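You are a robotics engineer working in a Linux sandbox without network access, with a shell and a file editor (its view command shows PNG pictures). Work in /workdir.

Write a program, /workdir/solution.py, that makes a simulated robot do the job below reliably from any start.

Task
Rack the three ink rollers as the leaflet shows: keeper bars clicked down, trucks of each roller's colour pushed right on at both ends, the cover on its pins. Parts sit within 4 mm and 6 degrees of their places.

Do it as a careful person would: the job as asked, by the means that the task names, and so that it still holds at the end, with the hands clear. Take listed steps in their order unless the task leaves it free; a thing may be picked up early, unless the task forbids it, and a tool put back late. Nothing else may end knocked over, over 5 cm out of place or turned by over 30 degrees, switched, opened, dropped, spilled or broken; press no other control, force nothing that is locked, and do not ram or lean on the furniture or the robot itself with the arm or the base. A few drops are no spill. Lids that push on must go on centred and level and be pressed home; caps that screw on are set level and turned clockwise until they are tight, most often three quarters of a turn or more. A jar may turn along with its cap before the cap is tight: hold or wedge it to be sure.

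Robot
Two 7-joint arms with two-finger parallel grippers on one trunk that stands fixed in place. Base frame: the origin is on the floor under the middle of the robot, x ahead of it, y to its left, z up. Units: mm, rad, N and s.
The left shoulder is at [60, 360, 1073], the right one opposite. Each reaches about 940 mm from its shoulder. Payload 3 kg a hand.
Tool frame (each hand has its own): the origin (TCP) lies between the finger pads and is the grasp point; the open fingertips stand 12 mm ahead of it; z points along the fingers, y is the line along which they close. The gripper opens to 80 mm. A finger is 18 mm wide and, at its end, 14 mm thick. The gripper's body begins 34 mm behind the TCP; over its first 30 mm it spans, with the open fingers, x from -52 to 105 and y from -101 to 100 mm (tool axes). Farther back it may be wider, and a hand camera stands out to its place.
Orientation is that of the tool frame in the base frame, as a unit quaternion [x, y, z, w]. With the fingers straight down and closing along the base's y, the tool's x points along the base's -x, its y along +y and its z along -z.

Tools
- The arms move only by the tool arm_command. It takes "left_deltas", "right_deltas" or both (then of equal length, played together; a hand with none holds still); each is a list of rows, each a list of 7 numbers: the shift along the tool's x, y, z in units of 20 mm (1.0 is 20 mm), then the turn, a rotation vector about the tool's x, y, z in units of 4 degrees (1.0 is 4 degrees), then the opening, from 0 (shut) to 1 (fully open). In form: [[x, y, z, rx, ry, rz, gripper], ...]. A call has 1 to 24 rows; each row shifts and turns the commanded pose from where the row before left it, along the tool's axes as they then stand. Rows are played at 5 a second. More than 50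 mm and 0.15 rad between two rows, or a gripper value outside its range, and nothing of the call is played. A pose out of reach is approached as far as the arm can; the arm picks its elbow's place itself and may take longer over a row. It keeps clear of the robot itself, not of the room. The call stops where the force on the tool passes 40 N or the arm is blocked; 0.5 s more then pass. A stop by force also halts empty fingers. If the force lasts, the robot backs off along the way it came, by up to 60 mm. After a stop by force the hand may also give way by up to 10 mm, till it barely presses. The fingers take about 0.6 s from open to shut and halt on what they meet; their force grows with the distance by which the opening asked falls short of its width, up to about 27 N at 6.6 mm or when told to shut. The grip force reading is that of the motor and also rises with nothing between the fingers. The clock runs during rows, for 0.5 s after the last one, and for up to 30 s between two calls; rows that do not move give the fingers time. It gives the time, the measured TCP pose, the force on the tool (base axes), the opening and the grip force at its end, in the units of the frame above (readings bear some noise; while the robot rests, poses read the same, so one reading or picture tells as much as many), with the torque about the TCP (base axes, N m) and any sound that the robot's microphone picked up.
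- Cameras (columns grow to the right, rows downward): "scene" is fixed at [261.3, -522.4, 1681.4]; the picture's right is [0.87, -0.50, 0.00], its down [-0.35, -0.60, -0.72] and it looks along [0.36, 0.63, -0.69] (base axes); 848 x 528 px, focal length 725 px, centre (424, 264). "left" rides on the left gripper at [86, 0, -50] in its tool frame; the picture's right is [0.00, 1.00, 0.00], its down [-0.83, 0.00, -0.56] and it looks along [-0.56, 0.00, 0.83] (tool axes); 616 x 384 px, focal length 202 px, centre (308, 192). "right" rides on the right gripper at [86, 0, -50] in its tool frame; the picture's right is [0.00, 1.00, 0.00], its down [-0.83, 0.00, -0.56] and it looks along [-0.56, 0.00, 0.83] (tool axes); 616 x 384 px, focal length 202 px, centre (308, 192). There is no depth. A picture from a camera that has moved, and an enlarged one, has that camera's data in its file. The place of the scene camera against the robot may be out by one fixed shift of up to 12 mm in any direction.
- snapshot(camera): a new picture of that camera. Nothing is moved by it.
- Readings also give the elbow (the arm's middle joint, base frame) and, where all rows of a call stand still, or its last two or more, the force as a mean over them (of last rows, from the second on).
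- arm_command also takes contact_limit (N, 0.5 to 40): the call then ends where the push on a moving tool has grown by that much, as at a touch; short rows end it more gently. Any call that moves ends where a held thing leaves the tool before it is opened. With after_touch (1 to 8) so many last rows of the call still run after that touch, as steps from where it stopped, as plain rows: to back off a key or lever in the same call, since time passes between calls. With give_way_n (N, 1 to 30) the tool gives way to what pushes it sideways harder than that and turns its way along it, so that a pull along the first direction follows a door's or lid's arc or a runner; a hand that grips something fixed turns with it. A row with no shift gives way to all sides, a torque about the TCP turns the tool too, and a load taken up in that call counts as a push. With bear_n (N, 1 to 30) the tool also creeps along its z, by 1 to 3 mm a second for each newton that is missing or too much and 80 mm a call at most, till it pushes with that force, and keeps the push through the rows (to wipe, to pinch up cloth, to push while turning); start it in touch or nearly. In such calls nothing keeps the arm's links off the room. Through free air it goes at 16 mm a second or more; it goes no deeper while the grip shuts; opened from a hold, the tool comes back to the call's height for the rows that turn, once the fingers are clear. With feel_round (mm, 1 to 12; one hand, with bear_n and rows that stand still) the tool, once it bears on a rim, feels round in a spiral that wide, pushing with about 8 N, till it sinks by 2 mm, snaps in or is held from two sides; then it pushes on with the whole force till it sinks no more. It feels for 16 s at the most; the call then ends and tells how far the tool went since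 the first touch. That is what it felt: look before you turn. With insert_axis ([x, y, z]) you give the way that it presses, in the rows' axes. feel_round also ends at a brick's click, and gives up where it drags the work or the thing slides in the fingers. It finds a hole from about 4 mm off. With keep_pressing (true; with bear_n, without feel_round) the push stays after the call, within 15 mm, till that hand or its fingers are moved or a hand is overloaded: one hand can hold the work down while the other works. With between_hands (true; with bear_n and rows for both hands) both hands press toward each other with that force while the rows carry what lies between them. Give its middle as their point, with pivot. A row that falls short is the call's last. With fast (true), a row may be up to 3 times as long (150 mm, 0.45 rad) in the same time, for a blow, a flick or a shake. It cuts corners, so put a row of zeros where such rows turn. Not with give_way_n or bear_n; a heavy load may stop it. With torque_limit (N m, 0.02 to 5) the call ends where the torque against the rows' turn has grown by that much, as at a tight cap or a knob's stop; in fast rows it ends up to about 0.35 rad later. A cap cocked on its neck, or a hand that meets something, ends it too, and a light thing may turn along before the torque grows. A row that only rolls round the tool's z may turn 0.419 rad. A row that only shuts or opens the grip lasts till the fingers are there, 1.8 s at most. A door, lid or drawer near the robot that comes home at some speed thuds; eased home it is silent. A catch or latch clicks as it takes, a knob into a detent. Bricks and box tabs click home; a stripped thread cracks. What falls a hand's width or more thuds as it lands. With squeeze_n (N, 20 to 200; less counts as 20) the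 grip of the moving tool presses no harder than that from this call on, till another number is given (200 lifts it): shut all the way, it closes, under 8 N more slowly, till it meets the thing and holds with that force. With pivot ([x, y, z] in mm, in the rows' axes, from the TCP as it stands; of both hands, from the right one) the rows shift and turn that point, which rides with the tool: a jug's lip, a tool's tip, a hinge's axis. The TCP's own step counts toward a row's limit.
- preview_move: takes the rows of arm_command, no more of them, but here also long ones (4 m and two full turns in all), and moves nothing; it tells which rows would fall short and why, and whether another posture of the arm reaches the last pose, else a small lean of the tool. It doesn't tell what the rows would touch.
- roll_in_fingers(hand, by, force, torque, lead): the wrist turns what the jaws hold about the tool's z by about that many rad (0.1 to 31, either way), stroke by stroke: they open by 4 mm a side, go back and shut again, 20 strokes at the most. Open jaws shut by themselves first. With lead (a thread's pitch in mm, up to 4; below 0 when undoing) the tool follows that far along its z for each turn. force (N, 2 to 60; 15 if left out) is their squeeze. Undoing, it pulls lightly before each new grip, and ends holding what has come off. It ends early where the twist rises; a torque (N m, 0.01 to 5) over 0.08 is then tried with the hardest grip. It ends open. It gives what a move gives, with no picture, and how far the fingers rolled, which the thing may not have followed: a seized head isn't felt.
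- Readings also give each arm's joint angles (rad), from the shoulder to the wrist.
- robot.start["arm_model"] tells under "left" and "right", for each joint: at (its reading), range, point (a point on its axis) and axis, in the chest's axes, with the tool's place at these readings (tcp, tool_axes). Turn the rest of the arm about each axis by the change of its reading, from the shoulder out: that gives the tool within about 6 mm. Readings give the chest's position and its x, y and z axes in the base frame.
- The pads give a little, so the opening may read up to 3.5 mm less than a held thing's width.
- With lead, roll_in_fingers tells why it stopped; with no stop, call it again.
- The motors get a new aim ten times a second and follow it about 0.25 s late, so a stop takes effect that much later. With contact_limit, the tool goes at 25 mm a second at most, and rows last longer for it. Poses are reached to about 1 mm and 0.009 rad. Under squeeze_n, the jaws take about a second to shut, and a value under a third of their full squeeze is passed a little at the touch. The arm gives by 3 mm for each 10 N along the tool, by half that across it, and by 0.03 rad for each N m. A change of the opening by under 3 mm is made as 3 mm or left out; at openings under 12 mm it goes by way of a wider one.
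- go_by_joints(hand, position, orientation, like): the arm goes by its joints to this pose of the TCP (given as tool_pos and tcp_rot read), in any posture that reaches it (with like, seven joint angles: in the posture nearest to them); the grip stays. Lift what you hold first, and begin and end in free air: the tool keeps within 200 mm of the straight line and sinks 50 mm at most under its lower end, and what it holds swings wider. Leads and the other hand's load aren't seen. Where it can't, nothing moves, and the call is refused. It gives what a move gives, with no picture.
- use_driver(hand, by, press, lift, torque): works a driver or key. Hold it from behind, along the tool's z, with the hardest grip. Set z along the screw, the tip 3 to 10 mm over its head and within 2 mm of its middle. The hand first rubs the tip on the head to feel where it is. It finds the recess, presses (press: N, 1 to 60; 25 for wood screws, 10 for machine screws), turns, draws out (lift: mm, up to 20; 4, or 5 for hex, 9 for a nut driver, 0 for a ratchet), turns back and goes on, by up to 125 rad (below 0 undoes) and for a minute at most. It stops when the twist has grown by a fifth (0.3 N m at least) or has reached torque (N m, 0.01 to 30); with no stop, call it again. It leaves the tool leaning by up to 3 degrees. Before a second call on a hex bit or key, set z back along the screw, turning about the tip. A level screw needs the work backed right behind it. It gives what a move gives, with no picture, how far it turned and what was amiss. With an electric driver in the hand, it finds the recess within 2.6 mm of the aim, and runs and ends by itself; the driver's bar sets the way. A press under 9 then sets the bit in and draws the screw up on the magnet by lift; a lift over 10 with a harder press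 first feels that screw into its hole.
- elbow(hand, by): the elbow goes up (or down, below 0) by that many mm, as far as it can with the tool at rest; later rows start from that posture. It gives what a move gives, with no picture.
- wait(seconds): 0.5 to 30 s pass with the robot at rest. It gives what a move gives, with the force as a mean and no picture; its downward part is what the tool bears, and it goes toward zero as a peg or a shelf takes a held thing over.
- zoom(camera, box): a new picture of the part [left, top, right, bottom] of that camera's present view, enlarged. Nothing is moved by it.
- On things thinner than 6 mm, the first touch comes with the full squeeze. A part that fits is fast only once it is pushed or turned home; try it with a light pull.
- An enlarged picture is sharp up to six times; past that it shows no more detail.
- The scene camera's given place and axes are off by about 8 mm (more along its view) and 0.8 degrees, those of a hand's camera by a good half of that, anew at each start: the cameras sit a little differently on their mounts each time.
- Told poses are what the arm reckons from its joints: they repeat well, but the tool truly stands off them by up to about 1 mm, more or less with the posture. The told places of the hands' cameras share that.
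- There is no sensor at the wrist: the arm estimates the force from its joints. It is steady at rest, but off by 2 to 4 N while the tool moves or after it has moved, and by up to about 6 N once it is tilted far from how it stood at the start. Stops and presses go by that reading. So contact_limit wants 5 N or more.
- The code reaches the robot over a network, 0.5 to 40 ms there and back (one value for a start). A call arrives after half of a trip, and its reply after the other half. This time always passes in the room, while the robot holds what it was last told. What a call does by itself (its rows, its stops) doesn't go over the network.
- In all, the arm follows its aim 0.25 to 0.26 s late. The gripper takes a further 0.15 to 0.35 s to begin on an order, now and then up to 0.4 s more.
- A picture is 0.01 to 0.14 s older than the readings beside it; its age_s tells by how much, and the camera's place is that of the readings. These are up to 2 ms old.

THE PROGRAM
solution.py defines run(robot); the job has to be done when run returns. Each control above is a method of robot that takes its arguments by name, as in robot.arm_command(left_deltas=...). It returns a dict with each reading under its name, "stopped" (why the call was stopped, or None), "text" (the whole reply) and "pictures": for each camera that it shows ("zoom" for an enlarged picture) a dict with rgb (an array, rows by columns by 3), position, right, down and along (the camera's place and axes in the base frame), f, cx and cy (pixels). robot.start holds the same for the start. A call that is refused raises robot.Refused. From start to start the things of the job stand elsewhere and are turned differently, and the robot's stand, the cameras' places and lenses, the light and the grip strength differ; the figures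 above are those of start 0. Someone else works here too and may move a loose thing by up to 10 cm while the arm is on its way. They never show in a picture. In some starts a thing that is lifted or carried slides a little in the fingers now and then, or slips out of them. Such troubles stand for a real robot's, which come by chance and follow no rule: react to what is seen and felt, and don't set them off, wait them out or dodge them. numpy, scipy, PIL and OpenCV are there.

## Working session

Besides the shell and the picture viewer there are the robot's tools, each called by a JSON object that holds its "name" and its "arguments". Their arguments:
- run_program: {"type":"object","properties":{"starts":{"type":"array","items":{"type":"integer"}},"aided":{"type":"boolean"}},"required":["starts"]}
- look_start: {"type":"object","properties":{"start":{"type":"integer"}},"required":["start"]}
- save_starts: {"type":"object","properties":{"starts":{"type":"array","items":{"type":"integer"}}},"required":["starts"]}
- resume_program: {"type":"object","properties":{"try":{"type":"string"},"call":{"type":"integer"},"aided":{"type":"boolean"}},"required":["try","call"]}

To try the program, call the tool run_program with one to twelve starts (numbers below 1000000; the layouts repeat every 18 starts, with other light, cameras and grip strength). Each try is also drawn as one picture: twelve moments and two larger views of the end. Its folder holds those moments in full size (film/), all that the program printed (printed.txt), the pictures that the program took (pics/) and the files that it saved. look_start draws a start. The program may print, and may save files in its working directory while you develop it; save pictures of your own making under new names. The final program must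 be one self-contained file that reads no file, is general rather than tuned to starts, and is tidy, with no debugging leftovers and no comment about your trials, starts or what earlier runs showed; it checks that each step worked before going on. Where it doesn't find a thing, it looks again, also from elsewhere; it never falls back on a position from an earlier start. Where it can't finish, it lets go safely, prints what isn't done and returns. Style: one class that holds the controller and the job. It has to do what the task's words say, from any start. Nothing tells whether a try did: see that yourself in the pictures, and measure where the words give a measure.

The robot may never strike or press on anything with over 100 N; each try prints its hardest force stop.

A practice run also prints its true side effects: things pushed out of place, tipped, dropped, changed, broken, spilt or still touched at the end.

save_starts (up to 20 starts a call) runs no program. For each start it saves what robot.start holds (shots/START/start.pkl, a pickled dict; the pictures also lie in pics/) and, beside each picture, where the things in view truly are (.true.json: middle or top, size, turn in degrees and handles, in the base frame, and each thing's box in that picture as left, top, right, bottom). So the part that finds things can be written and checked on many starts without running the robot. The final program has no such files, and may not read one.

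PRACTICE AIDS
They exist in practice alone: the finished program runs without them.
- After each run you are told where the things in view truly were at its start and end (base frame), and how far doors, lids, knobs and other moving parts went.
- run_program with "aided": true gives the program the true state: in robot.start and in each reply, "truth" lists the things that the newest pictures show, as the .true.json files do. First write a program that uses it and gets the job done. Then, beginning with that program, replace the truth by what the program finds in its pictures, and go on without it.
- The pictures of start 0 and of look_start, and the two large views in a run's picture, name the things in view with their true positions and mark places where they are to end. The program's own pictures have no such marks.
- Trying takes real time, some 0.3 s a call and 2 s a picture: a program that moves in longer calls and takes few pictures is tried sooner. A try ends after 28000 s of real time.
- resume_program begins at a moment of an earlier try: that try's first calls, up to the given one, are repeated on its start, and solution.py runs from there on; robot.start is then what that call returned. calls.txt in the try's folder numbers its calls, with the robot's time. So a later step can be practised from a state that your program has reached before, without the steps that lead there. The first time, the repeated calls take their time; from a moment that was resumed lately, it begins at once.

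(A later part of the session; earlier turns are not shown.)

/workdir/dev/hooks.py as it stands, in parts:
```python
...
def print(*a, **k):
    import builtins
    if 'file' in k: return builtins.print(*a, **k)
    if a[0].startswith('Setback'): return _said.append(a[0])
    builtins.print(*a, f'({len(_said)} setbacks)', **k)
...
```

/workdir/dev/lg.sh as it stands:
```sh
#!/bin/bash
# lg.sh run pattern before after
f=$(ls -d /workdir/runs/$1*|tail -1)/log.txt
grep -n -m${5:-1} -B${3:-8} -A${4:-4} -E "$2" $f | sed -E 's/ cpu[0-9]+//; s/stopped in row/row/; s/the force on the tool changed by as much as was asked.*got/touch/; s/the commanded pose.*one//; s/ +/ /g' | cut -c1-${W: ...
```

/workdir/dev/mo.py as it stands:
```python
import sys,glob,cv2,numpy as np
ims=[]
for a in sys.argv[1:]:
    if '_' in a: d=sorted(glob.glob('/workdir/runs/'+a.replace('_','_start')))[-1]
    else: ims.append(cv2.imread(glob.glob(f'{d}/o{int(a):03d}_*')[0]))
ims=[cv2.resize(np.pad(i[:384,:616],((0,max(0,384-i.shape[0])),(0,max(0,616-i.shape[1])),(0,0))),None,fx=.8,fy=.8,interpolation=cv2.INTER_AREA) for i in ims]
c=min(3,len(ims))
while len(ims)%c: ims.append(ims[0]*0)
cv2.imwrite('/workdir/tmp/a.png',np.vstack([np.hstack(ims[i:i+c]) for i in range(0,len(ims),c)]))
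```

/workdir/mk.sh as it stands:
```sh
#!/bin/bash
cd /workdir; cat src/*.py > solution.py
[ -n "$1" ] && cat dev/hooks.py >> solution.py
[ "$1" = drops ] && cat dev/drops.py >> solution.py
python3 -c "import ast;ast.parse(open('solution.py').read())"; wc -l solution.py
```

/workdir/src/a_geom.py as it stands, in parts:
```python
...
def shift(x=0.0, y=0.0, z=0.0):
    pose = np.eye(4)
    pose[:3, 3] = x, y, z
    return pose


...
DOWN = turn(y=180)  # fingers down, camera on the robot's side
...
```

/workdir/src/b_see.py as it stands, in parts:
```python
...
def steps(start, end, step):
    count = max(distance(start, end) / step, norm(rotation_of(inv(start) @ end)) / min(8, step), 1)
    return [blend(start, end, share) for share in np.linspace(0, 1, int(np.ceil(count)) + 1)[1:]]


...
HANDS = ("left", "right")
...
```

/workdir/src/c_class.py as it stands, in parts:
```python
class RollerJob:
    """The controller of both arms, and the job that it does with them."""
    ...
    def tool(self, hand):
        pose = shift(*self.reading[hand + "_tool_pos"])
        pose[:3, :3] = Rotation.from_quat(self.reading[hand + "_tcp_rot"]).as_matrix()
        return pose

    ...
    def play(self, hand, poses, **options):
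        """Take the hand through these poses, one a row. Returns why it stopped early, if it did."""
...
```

```bash
cd /workdir && W=200 dev/lg.sh 026_start120 "INJECT bar" 3 75 1
```

```text
52-[251s] see 22
53-[251s] plan brass bar left final cost 0.3 g0 [731.8 161.3 775.6] yaw -180 tilt 0 [602.1 244.3 842.1] yaw -90 tilt 0
54-[261s] pinched 5.0
55:[268s] INJECT bar [ -0.4 83.4 137.1]
56-[270s] lose brass bar [601.9 244. 865.1]
57-[270s] RAISE travel the bar slipped out of the fingers
58-[275s] see 23
59-[279s] see 24
60-[284s] see 25 brass bar [ 3.7 79.3 76.7] err[-0.1 0.5 -0.2];
61-[284s] plan brass bar left stage cost 17.8 g0 [777.8 161.1 775.5] yaw 0 tilt 0 [391.6 479.2 763.6] yaw 0 tilt 0
62-[300s] see 26
63-[300s] plan brass bar left stage cost 17.9 g0 [777.2 161.2 775.7] yaw 0 tilt 1 [391.6 479.2 763.6] yaw 0 tilt 0
64-[310s] pinched 5.0
65-[311s] ! row 24 (left hand): the held thing left the tool; 
66-[317s] lose brass bar [391. 479.5 792.2]
67-[317s] RAISE travel the bar slipped out of the fingers
68-[320s] see 27 brass bar [-195.7 313.5 -12.5] err[ 0.7 -0.3 -0.1];
69-[320s] plan brass bar left stage cost 19.9 g0 [405.6 473.7 763.4] yaw 2 tilt 0 [392.5 209.2 763.8] yaw 0 tilt 0
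70-[326s] joints left [-1.2 0.1 0.8 2.8 -0.3 0.3 -0.1]
71-[326s] see 28
72-[326s] lose brass bar [405.7 473.7 739.4]
73-[326s] RAISE advance the bar isn't where it was
74-[331s] see 29 brass bar [-228.5 395. -12.4] err[ 0.7 0. -0.1];
75-[331s] plan brass bar left stage cost 16.9 g0 [372.7 555. 763.4] yaw 1 tilt 0 [391.9 389.2 763.7] yaw -90 tilt 0
76-[337s] see 30
77-[337s] plan brass bar left stage cost 16.3 g0 [371.8 555.7 763.8] yaw 1 tilt 0 [391.9 389.2 763.7] yaw -90 tilt 0
78-[344s] ! row 4 (left hand): touch None
79-[347s] pinched 5.0
80-[354s] joints left [-1. 0.1 0.8 2.9 -0.4 0.2 -1.4]
81-[357s] INJECT bar [-209.3 229.7 23.3]
82-[359s] lose brass bar [392.4 390. 751.3]
83-[359s] RAISE put_down the bar slipped out of the fingers
84-[364s] joints left [-1. -0.9 0.9 2.8 0.7 1.1 -0.7]
85-[364s] see 31 brass bar [-208.6 232.3 -12.1] err[ 0.1 -0.6 0.4];
86-[364s] plan brass bar left stage cost 19.3 g0 [393.1 392.4 763.9] yaw -87 tilt 0 [391.3 569.2 763.6] yaw 90 tilt 0
87-[372s] joints left [-1.2 0. 1.1 2.9 -0. 0.2 -1.6]
88-[372s] see 32
89-[372s] plan brass bar left stage cost 16.3 g0 [392.5 392.9 763.9] yaw -87 tilt 0 [391.9 389.2 763.7] yaw -90 tilt 0
90-[383s] ! row 2 (left hand): the force on the tool passed its limit at 40 N (the readings are from after the stop); 
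91-[385s] pinched 5.0
92-[388s] joints left [-1.2 0.1 1. 2.9 -0.5 0.2 -1.3]
93-[391s] ! row 10 (left hand): touch None
94-[397s] put down
95-[398s] plan brass bar left stage cost 17.4 g0 [392.5 389.5 763.9] yaw -90 tilt 0 [391.3 569.2 763.6] yaw 90 tilt 0
96-[401s] joints left [-1.5 0. 1.4 2.9 -0. 0.2 -1.6]
97-[401s] see 33
98-[401s] plan brass bar left stage cost 16.3 g0 [392.2 389.2 763.5] yaw -90 tilt 0 [391.9 389.2 763.7] yaw -90 tilt 0
99-[407s] ! row 4 (left hand): touch None
100-[410s] pinched 5.0
101-[412s] joints left [-1.2 0.1 1. 2.9 -0.5 0.2 -1.3]
102-[416s] ! row 10 (left hand): touch None
103-[421s] put down
104-[423s] plan brass bar left stage cost 17.4 g0 [391.9 389.1 763.9] yaw -90 tilt 0 [391.3 569.2 763.6] yaw 90 tilt 0
105-[426s] joints left [-1.5 -0. 1.4 2.9 0. 0.2 -1.7]
106-[426s] see 34
107-[426s] plan brass bar left stage cost 16.3 g0 [392. 389.4 763.7] yaw -90 tilt 0 [391.9 389.2 763.7] yaw -90 tilt 0
108-[432s] ! row 4 (left hand): the force on the tool passed its limit at 40 N (the readings are from after the stop); 
109-[435s] pinched 5.0
110-[437s] joints left [-1.2 0.1 1. 2.9 -0.5 0.2 -1.3]
111-[440s] ! row 10 (left hand): touch None
112-[446s] put down
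113-[448s] plan brass bar left stage cost 17.4 g0 [392. 388.3 763.9] yaw -90 tilt 0 [391.3 569.2 763.6] yaw 90 tilt 0
114-[450s] joints left [-1.5 0. 1.4 2.9 0. 0.2 -1.7]
115-[450s] see 35
116-[450s] plan brass bar left stage cost 16.3 g0 [391.9 388. 763.6] yaw -90 tilt 0 [391.9 389.2 763.7] yaw -90 tilt 0
117-[458s] ! row 4 (left hand): touch None
118-[461s] pinched 5.0
119-[463s] INJECT bar [-209.6 229.8 61. ]
120-[465s] lose brass bar [392.6 389.7 789. ]
121-[465s] RAISE travel the bar slipped out of the fingers
122-[470s] joints left [-1.1 -1. 1. 2.8 0.8 1.2 -0.7]
123-[470s] see 36 brass bar [-205.8 227.4 -12.1] err[ 0.9 -0.5 0.5];
124-[470s] plan brass bar left stage cost 19.3 g0 [395.9 387.5 764. ] yaw -90 tilt 0 [391.3 569.2 763.6] yaw 90 tilt 0
125-[476s] joints left [-1.8 -0. 1.8 2.9 0.2 0.2 -1.8]
126-[476s] see 37
127-[476s] plan brass bar left stage cost 17.3 g0 [395. 388.2 763.8] yaw -90 tilt 0 [391.3 569.2 763.6] yaw 90 tilt 0
128-[483s] ! row 4 (left hand): touch None
129-[487s] pinched 5.0
130-[493s] unwound [-0.1 -0.5 0.4 2.6 0.2 1. 0.2]
```

View /workdir/runs/026_start120/film.png

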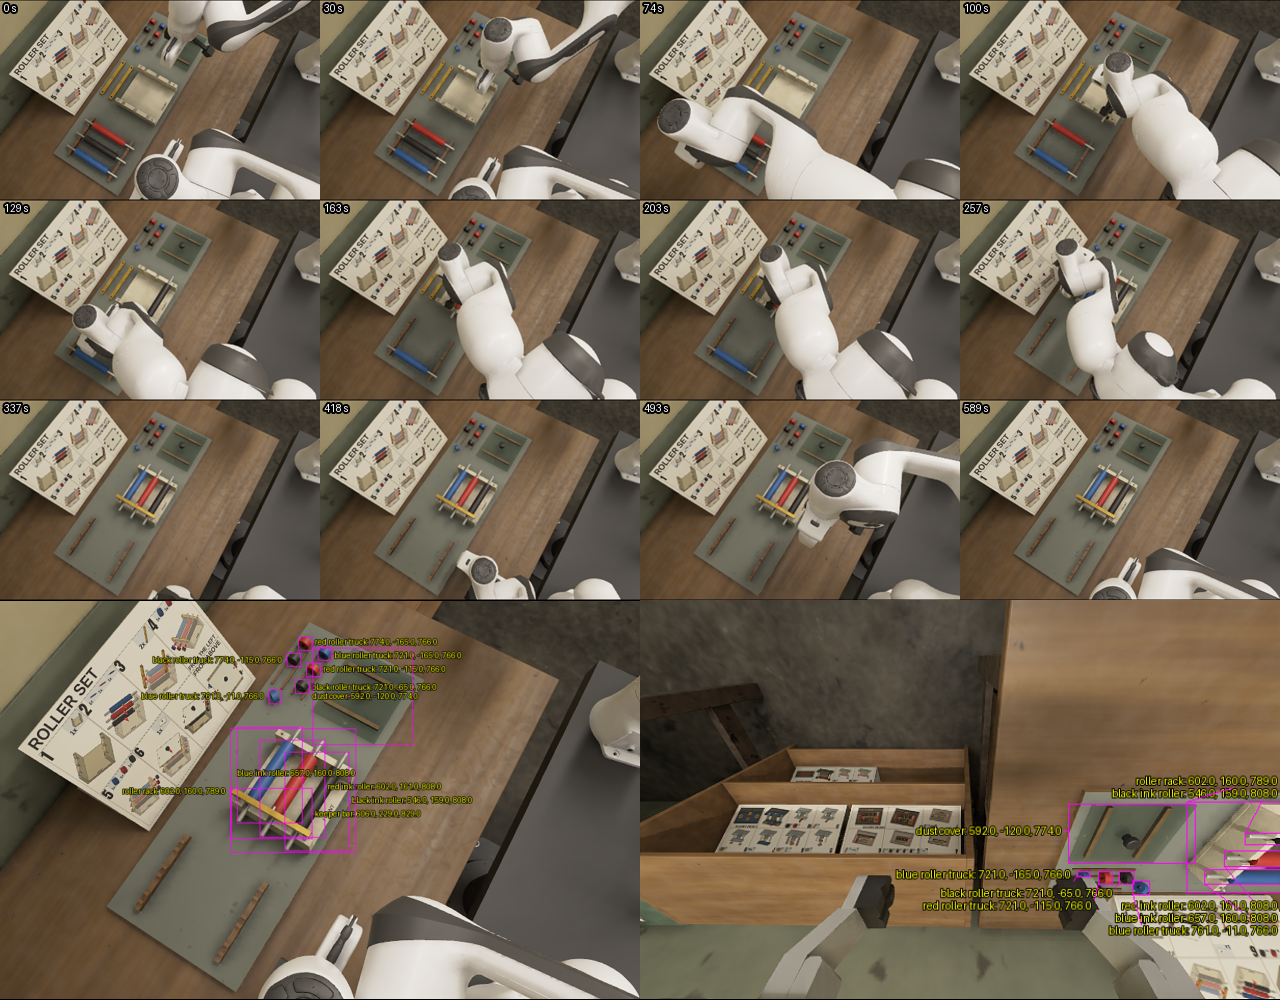

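```bash
cd /workdir && tail -12 runs/026_start101/calls.txt | cut -c1-400; grep -c . runs/026_start101/calls.txt; tail -12 runs/026_start101/log.txt | cut -c1-200; for s in 121 125; do echo == $s; W=200 dev/lg.sh 026_start$s "INJECT cover" 6 14 1; done
```

```text
76 150.3 s arm_command
77 151.1 s arm_command
78 151.9 s arm_command
79 152.7 s arm_command
80 153.5 s arm_command
81 154.3 s arm_command
82 155.1 s arm_command
83 155.9 s arm_command
84 156.7 s arm_command
85 157.5 s arm_command
86 158.3 s arm_command
87 159.1 s arm_command
87
[86s cpu36] see 4
[86s cpu37] plan brass bar left stage cost 87.4 g42 [725.7 210.5 767.5] yaw -88 tilt 0 [385.8 498.7 755.8] yaw 90 tilt 0
[97s cpu37] pinched 11.6
[106s cpu37] INJECT bar [-163.4  309.5   71.1]
[107s cpu37] lose brass bar [436.2 450.1 813.6]
[107s cpu37] RAISE travel the bar slipped out of the fingers
[112s cpu40] see 5 brass bar [-138.9  280.9    2.8] err[ 2.  -0.4 -1.6];
[112s cpu42] plan brass bar left stage cost 54.6 g8 [440.7 452.4 754.9] yaw -30 tilt 27 [384.7 300.7 766.8] yaw 0 tilt 45
[120s cpu42]    joints left [ 1.6 -0.6 -1.9  2.9  0.6 -0.3 -1.6]
[120s cpu42] see 6
[120s cpu43] plan brass bar left stage cost 49.1 g8 [440.  451.5 758. ] yaw -30 tilt 20 [384.7 300.7 766.8] yaw 0 tilt 45
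[134s cpu43] pinched 4.8
== 121
196-[876s] ! row 14 (left hand): touch None
197-[882s] offset 80 0.74 [-0.3 0.7 -0.1 -0.3 -0. -0.2] err[ 0.4 -0.5 1.1]
198-[884s] plan black cover left final cost 1.5 g0 [ 591.9 -120.3 781.3] yaw -90 tilt 0 [602.1 159.7 850.3] yaw -90 tilt 0
199-[887s] see 81
200-[887s] plan black cover left final cost 0.4 g0 [ 593.1 -120.8 782.1] yaw -90 tilt 1 [602.1 159.7 850.3] yaw -90 tilt 0
201-[927s] pinched 26.9
202:[932s] INJECT cover [ 1. 0. 145.2]
203-[935s] lose black cover [603.1 159.8 877.5]
204-[935s] RAISE travel the cover slipped out of the fingers
205-[938s] see 82
206-[972s] see 83
207-[977s] see 84
208-[980s] see 85
209-[1017s] joints right [-0.2 0.7 0.9 1.6 -0.5 1.1 0.8]
210-[1017s] see 86
211-[1024s] see 87
212-[1028s] see 88
213-[1035s] joints right [-0.2 0.6 0.9 1.6 -0.5 1.1 -0.7]
214-[1035s] see 89
215-[1042s] see 90
216-[1048s] see 91
== 125
207-[887s] rack 75 0.72 moved 0.3 err[-0.3 -0.2 0.2]
208-[897s] offset 76 0.83 [-0.2 0.8 -0.3 -0.2 -0. 0.2] err[-0.3 0. 0.5]
209-[899s] plan black cover left final cost 1.5 g0 [ 592.6 -120.7 781.7] yaw -90 tilt 0 [601.7 159.8 849.7] yaw -90 tilt 0
210-[902s] see 77
211-[902s] plan black cover left final cost 0.2 g0 [ 592.8 -119.5 781.7] yaw -90 tilt 0 [601.7 159.8 849.7] yaw -90 tilt 0
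212-[916s] pinched 26.8
213:[920s] INJECT cover [ -2.4 -83.5 127.2]
214-[922s] lose black cover [599.3 76.1 859. ]
215-[922s] RAISE travel the cover slipped out of the fingers
216-[927s] see 78
217-[960s] joints left [-0.5 0.5 1. 1.9 -0.5 1. -0.8]
218-[960s] see 79
219-[995s] see 80
220-[1028s] see 81
221-[1060s] see 82
222-[1063s] joints left [-0.3 -0.3 1. 2.5 0.3 0.9 0.5]
223-[1063s] see 83
224-[1067s] joints left [-0.3 0.4 0.9 1.9 -0.4 1. -0.8]
225-[1067s] see 84
226-[1099s] joints left [-0.6 0.4 0.8 1.9 -0.4 1. -1.2]
227-[1099s] see 85
```

```bash
cd /workdir && ./mk.sh >/dev/null; cat dev/off.py | head -30; python3 dev/mo.py 026_121 82 83 84 026_125 78 79 80; grep -E "see (8[1-5]|7[7-9])" runs/026_start12[15]/log.txt | cut -c1-100
```

```text
import pickle,sys,time,glob
exec(''.join(open(f).read() for f in sorted(glob.glob('/workdir/src/*.py'))))
np.set_printoptions(precision=2,suppress=True,linewidth=200)
def load(n):
    d=pickle.load(open(f'/workdir/data/{n}.pkl','rb'))
    V={k:make_view(v,v['hand'],v['tool'],v['gap']) for k,v in d['views'].items()}
    return d,V
def thing(kind,pose,colour=None): return Record(kind=kind,body=SHAPES[kind],pose=pose,colour=colour,state='loose')
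def six(T): return np.r_[T[:3,3],rotation_of(T)]
def draw(job,pairs,cols=3,s=1.0):
    ims={}
    for v,t in pairs:
        im=ims.setdefault(id(v),cv2.resize(v.rgb.astype('u1'),None,fx=s,fy=s))
        for u in job.trace(v,t,t.pose).spots: cv2.circle(im,(int((u[0]+.5)*s),int((u[1]+.5)*s)),1,(0,255,0),-1)
    ims=list(ims.values())
    while len(ims)%cols:ims.append(ims[0]*0)
    cv2.imwrite('/workdir/tmp/a.png',np.vstack([np.hstack(ims[i:i+cols]) for i in range(0,len(ims),cols)])[...,::-1])
CAL=pickle.load(open('/workdir/data/cal.pkl','rb'))
def setup(n):
    d,V=load(n); job=RollerJob.__new__(RollerJob); job.mount=dict(CAL[n]); job.things=[]; return d,V,job
import os;DEBUG=os.environ.get('D')
runs/026_start121/log.txt:[887s cpu188] see 81
runs/026_start121/log.txt:[938s cpu251] see 82
runs/026_start121/log.txt:[972s cpu251] see 83
runs/026_start121/log.txt:[977s cpu252] see 84
runs/026_start121/log.txt:[980s cpu297] see 85
runs/026_start125/log.txt:[902s cpu101] see 77
runs/026_start125/log.txt:[927s cpu137] see 78
runs/026_start125/log.txt:[960s cpu170] see 79
runs/026_start125/log.txt:[1028s cpu240] see 81
runs/026_start125/log.txt:[1060s cpu240] see 82
runs/026_start125/log.txt:[1063s cpu240] see 83
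runs/026_start125/log.txt:[1067s cpu274] see 84
runs/026_start125/log.txt:[1099s cpu275] see 85
```

View /workdir/tmp/a.png

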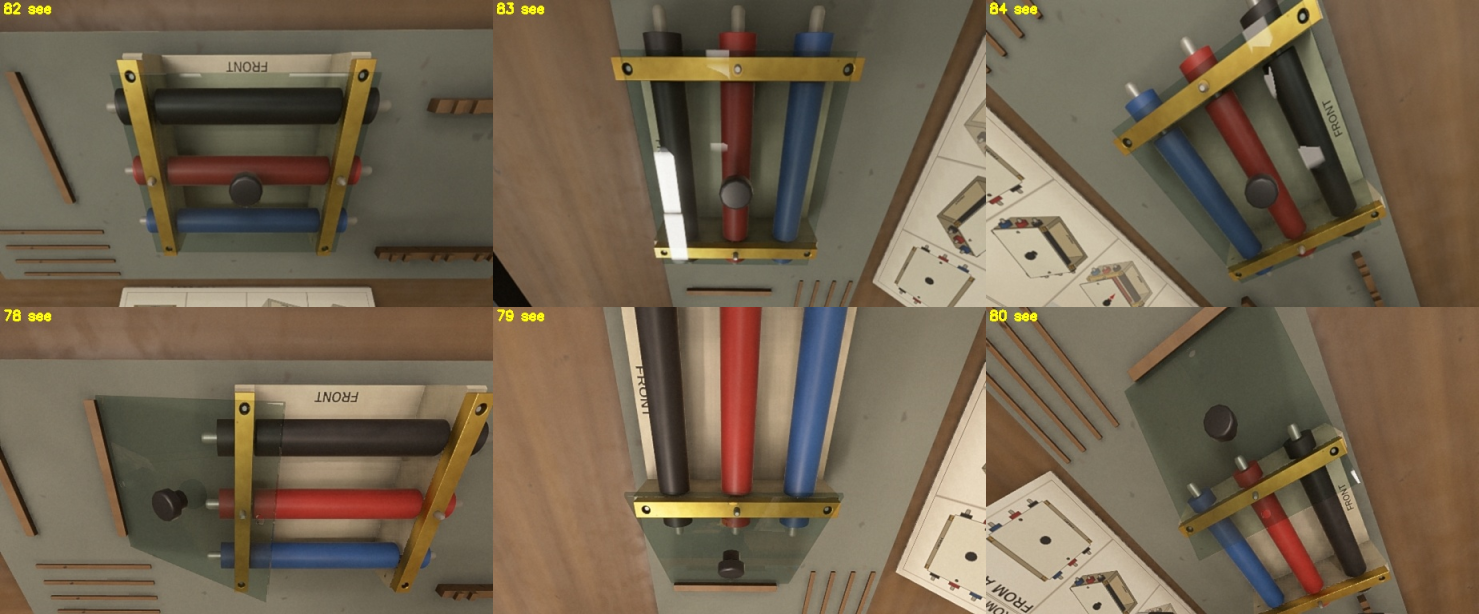

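```bash
cd /workdir && sed -n 52,64p runs/026_start101/calls.txt; cat > solution.py <<'EOF'
import numpy as np
def run(robot):
    np.set_printoptions(precision=2, suppress=True)
    r = robot.start
    print(r['left_tool_pos'], r['left_tcp_rot'], r['left_joint angles'], r['left_elbow'])
    print(r['arm_model']['left']['range'] if 'arm_model' in r else None)
    home = [-0.288, -0.463, 0.007, 2.651, 0.005, 0.955, -0.284]
    q = np.array(r['left_joint angles'])
    for name, kw in (('home', dict(like=home)), ('half', dict(like=list((q + home) / 2))), ('home', dict(like=home))):
        try:
            r = robot.go_by_joints(hand='left', position=[420, 230, 1050], orientation=[0, 1, 0, 0], **kw)
            print(name, r['left_joint angles'], r['left_elbow'], r['left_finger_gap'], r['time_s'])
        except robot.Refused as e:
            print(name, 'refused', e)
    r = robot.elbow(hand='left', by=200); print(r['left_joint angles'], r['left_elbow'], r['time_s'], r['text'][:300])
EOF
```

```text
52 123.8 s arm_command
53 124.7 s arm_command
54 125.7 s arm_command
55 126.6 s arm_command
56 127.5 s arm_command
57 128.4 s arm_command
58 131.0 s arm_command
59 132.3 s arm_command
60 133.8 s arm_command
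61 135.4 s arm_command
62 139.0 s arm_command
63 139.8 s arm_command
64 140.6 s arm_command
```

{"name": "resume_program", "arguments": {"try": "026_start101", "call": 66}}

```text
start 101: the program ran to its end; ended at 144 s after 4 calls; force stops 0; side effects: rr keeper1 is still touched; picture: runs/027_start101/film.png
truly, at the start (base frame, mm): black ink roller middle [647.0, 434.0, 773.0], turned 0.0 degrees; black roller truck middle [729.0, 11.0, 766.0], turned 149.0 degrees; black roller truck middle [774.0, -115.0, 766.0], turned -90.0 degrees; red ink roller middle [647.0, 374.0, 773.0], turned 0.0 degrees; red roller truck middle [722.0, -101.0, 766.0], turned 23.0 degrees; red roller truck middle [776.0, -165.0, 766.0], turned -90.0 degrees; blue ink roller middle [647.0, 494.0, 773.0], turned 0.0 degrees; blue roller truck middle [721.0, -165.0, 766.0], turned -90.0 degrees; blue roller truck middle [769.0, 6.0, 766.0], turned 10.0 degrees; dust cover middle [592.0, -120.0, 774.0], turned -90.0 degrees; keeper bar middle [730.0, 229.0, 759.0], turned 71.0 degrees; keeper bar middle [777.0, 160.0, 762.0], turned 0.0 degrees; roller rack middle [602.0, 160.0, 789.0], turned -90.0 degrees; roller board middle [647.0, 160.0, 757.0], turned -90.0 degrees
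truly, at the end (base frame, mm): black ink roller middle [647.0, 434.0, 773.0], turned 0.0 degrees; black roller truck middle [729.0, 11.0, 766.0], turned 149.0 degrees; black roller truck middle [774.0, -115.0, 766.0], turned -90.0 degrees; red ink roller middle [647.0, 374.0, 773.0], turned 0.0 degrees; red roller truck middle [722.0, -101.0, 766.0], turned 23.0 degrees; red roller truck middle [776.0, -165.0, 766.0], turned -90.0 degrees; blue ink roller middle [647.0, 494.0, 773.0], turned 0.0 degrees; blue roller truck middle [721.0, -165.0, 766.0], turned -90.0 degrees; blue roller truck middle [769.0, 6.0, 766.0], turned 10.0 degrees; dust cover middle [592.0, -120.0, 774.0], turned -90.0 degrees; keeper bar middle [432.0, 230.0, 1041.0], turned 2.0 degrees; keeper bar middle [777.0, 160.0, 762.0], turned 0.0 degrees; roller rack middle [602.0, 160.0, 789.0], turned -90.0 degrees; roller board middle [647.0, 160.0, 757.0], turned -90.0 degrees
[419.7, 230.1, 1049.4] [-0.001, 1.0, 0.0, 0.002] [2.307, 0.995, -2.121, 2.552, 0.822, 1.358, -0.326] [-49.9, 134.1, 1280.9]
[[-2.86234, 2.86234], [-1.72788, 1.72788], [-2.86234, 2.86234], [0.10472, 3.03687], [-2.86234, 2.86234], [-0.57596, 3.12414], [-3.64774, 2.07694]]
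home refused it found no way there; nothing moved
half refused it found no way there; nothing moved
home refused it found no way there; nothing moved
[2.759, 0.625, -2.457, 2.601, 0.429, 1.087, -0.003] [-44.0, 262.0, 1366.9] 143.7 time_s: 143.7
left_tool_pos: [420.0, 230.1, 1049.2]
left_tcp_rot: [-0.001, 1.0, 0.0, 0.002]
left_force: [-0.4, 0.4, -1.4]
left_moment: [-0.21, -0.05, 0.09]
left_finger_gap: 4.8
left_finger_force: 39.1
left_joint angles: [2.759, 0.625, -2.457, 2.601, 0.429, 1.087, -0.003]
left_elbow: [-44.0, 262.0, 1
```

```bash
cd /workdir && ./mk.sh > /dev/null && cat >> solution.py <<'EOF'

def run(robot):
    np.set_printoptions(precision=2, suppress=True)
    j = RollerJob.__new__(RollerJob); j.robot = robot; j.reading = robot.start; j.held = None; j.sounds = []
    j.aim = {h: j.tool(h) for h in HANDS}; j.opening = dict.fromkeys(HANDS, 0.)
    home = [-0.288, -0.463, 0.007, 2.651, 0.005, 0.955, -0.284]
    def show(n): print(n, j.reading['left_tool_pos'], j.reading['left_joint angles'], j.reading['left_elbow'], j.reading['time_s'])
    show('start')
    free = shift(515, 360, 915) @ DOWN
    j.play('left', steps(j.aim['left'], free, 25)); show('free')
    j.reading = robot.elbow(hand='left', by=200); show('elbow')
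    try:
        j.reading = robot.go_by_joints(hand='left', position=free[:3, 3].tolist(), orientation=[0, 1, 0, 0], like=home); show('home')
    except robot.Refused as e: print('refused', e)
EOF
```

```text
(no output)
```

{"name": "resume_program", "arguments": {"try": "026_start101", "call": 66}}

```text
start 101: the program ran to its end; ended at 149 s after 3 calls; force stops 0; side effects: rr keeper1 is still touched; picture: runs/028_start101/film.png
truly, at the start (base frame, mm): black ink roller middle [647.0, 434.0, 773.0], turned 0.0 degrees; black roller truck middle [729.0, 11.0, 766.0], turned 149.0 degrees; black roller truck middle [774.0, -115.0, 766.0], turned -90.0 degrees; red ink roller middle [647.0, 374.0, 773.0], turned 0.0 degrees; red roller truck middle [722.0, -101.0, 766.0], turned 23.0 degrees; red roller truck middle [776.0, -165.0, 766.0], turned -90.0 degrees; blue ink roller middle [647.0, 494.0, 773.0], turned 0.0 degrees; blue roller truck middle [721.0, -165.0, 766.0], turned -90.0 degrees; blue roller truck middle [769.0, 6.0, 766.0], turned 10.0 degrees; dust cover middle [592.0, -120.0, 774.0], turned -90.0 degrees; keeper bar middle [730.0, 229.0, 759.0], turned 71.0 degrees; keeper bar middle [777.0, 160.0, 762.0], turned 0.0 degrees; roller rack middle [602.0, 160.0, 789.0], turned -90.0 degrees; roller board middle [647.0, 160.0, 757.0], turned -90.0 degrees
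truly, at the end (base frame, mm): black ink roller middle [647.0, 434.0, 773.0], turned 0.0 degrees; black roller truck middle [729.0, 11.0, 766.0], turned 149.0 degrees; black roller truck middle [774.0, -115.0, 766.0], turned -90.0 degrees; red ink roller middle [647.0, 374.0, 773.0], turned 0.0 degrees; red roller truck middle [722.0, -101.0, 766.0], turned 23.0 degrees; red roller truck middle [776.0, -165.0, 766.0], turned -90.0 degrees; blue ink roller middle [647.0, 494.0, 773.0], turned 0.0 degrees; blue roller truck middle [721.0, -165.0, 766.0], turned -90.0 degrees; blue roller truck middle [769.0, 6.0, 766.0], turned 10.0 degrees; dust cover middle [592.0, -120.0, 774.0], turned -90.0 degrees; keeper bar middle [526.0, 360.0, 907.0], turned 2.0 degrees; keeper bar middle [777.0, 160.0, 762.0], turned 0.0 degrees; roller rack middle [602.0, 160.0, 789.0], turned -90.0 degrees; roller board middle [647.0, 160.0, 757.0], turned -90.0 degrees
start [419.7, 230.1, 1049.4] [2.307, 0.995, -2.121, 2.552, 0.822, 1.358, -0.326] [-49.9, 134.1, 1280.9] 142.2
free [515.7, 358.7, 915.4] [1.588, 0.644, -1.555, 2.471, 0.888, 0.89, -0.621] [139.0, 168.0, 1324.9] 144.6
elbow [516.4, 359.5, 915.1] [1.6, 0.223, -1.566, 2.524, 0.374, 0.653, -0.267] [140.1, 288.0, 1381.1] 145.9
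home [515.0, 360.1, 915.5] [0.386, -0.01, -0.387, 2.539, -0.005, 0.613, 0.003] [140.1, 361.0, 1390.0] 149.2
```

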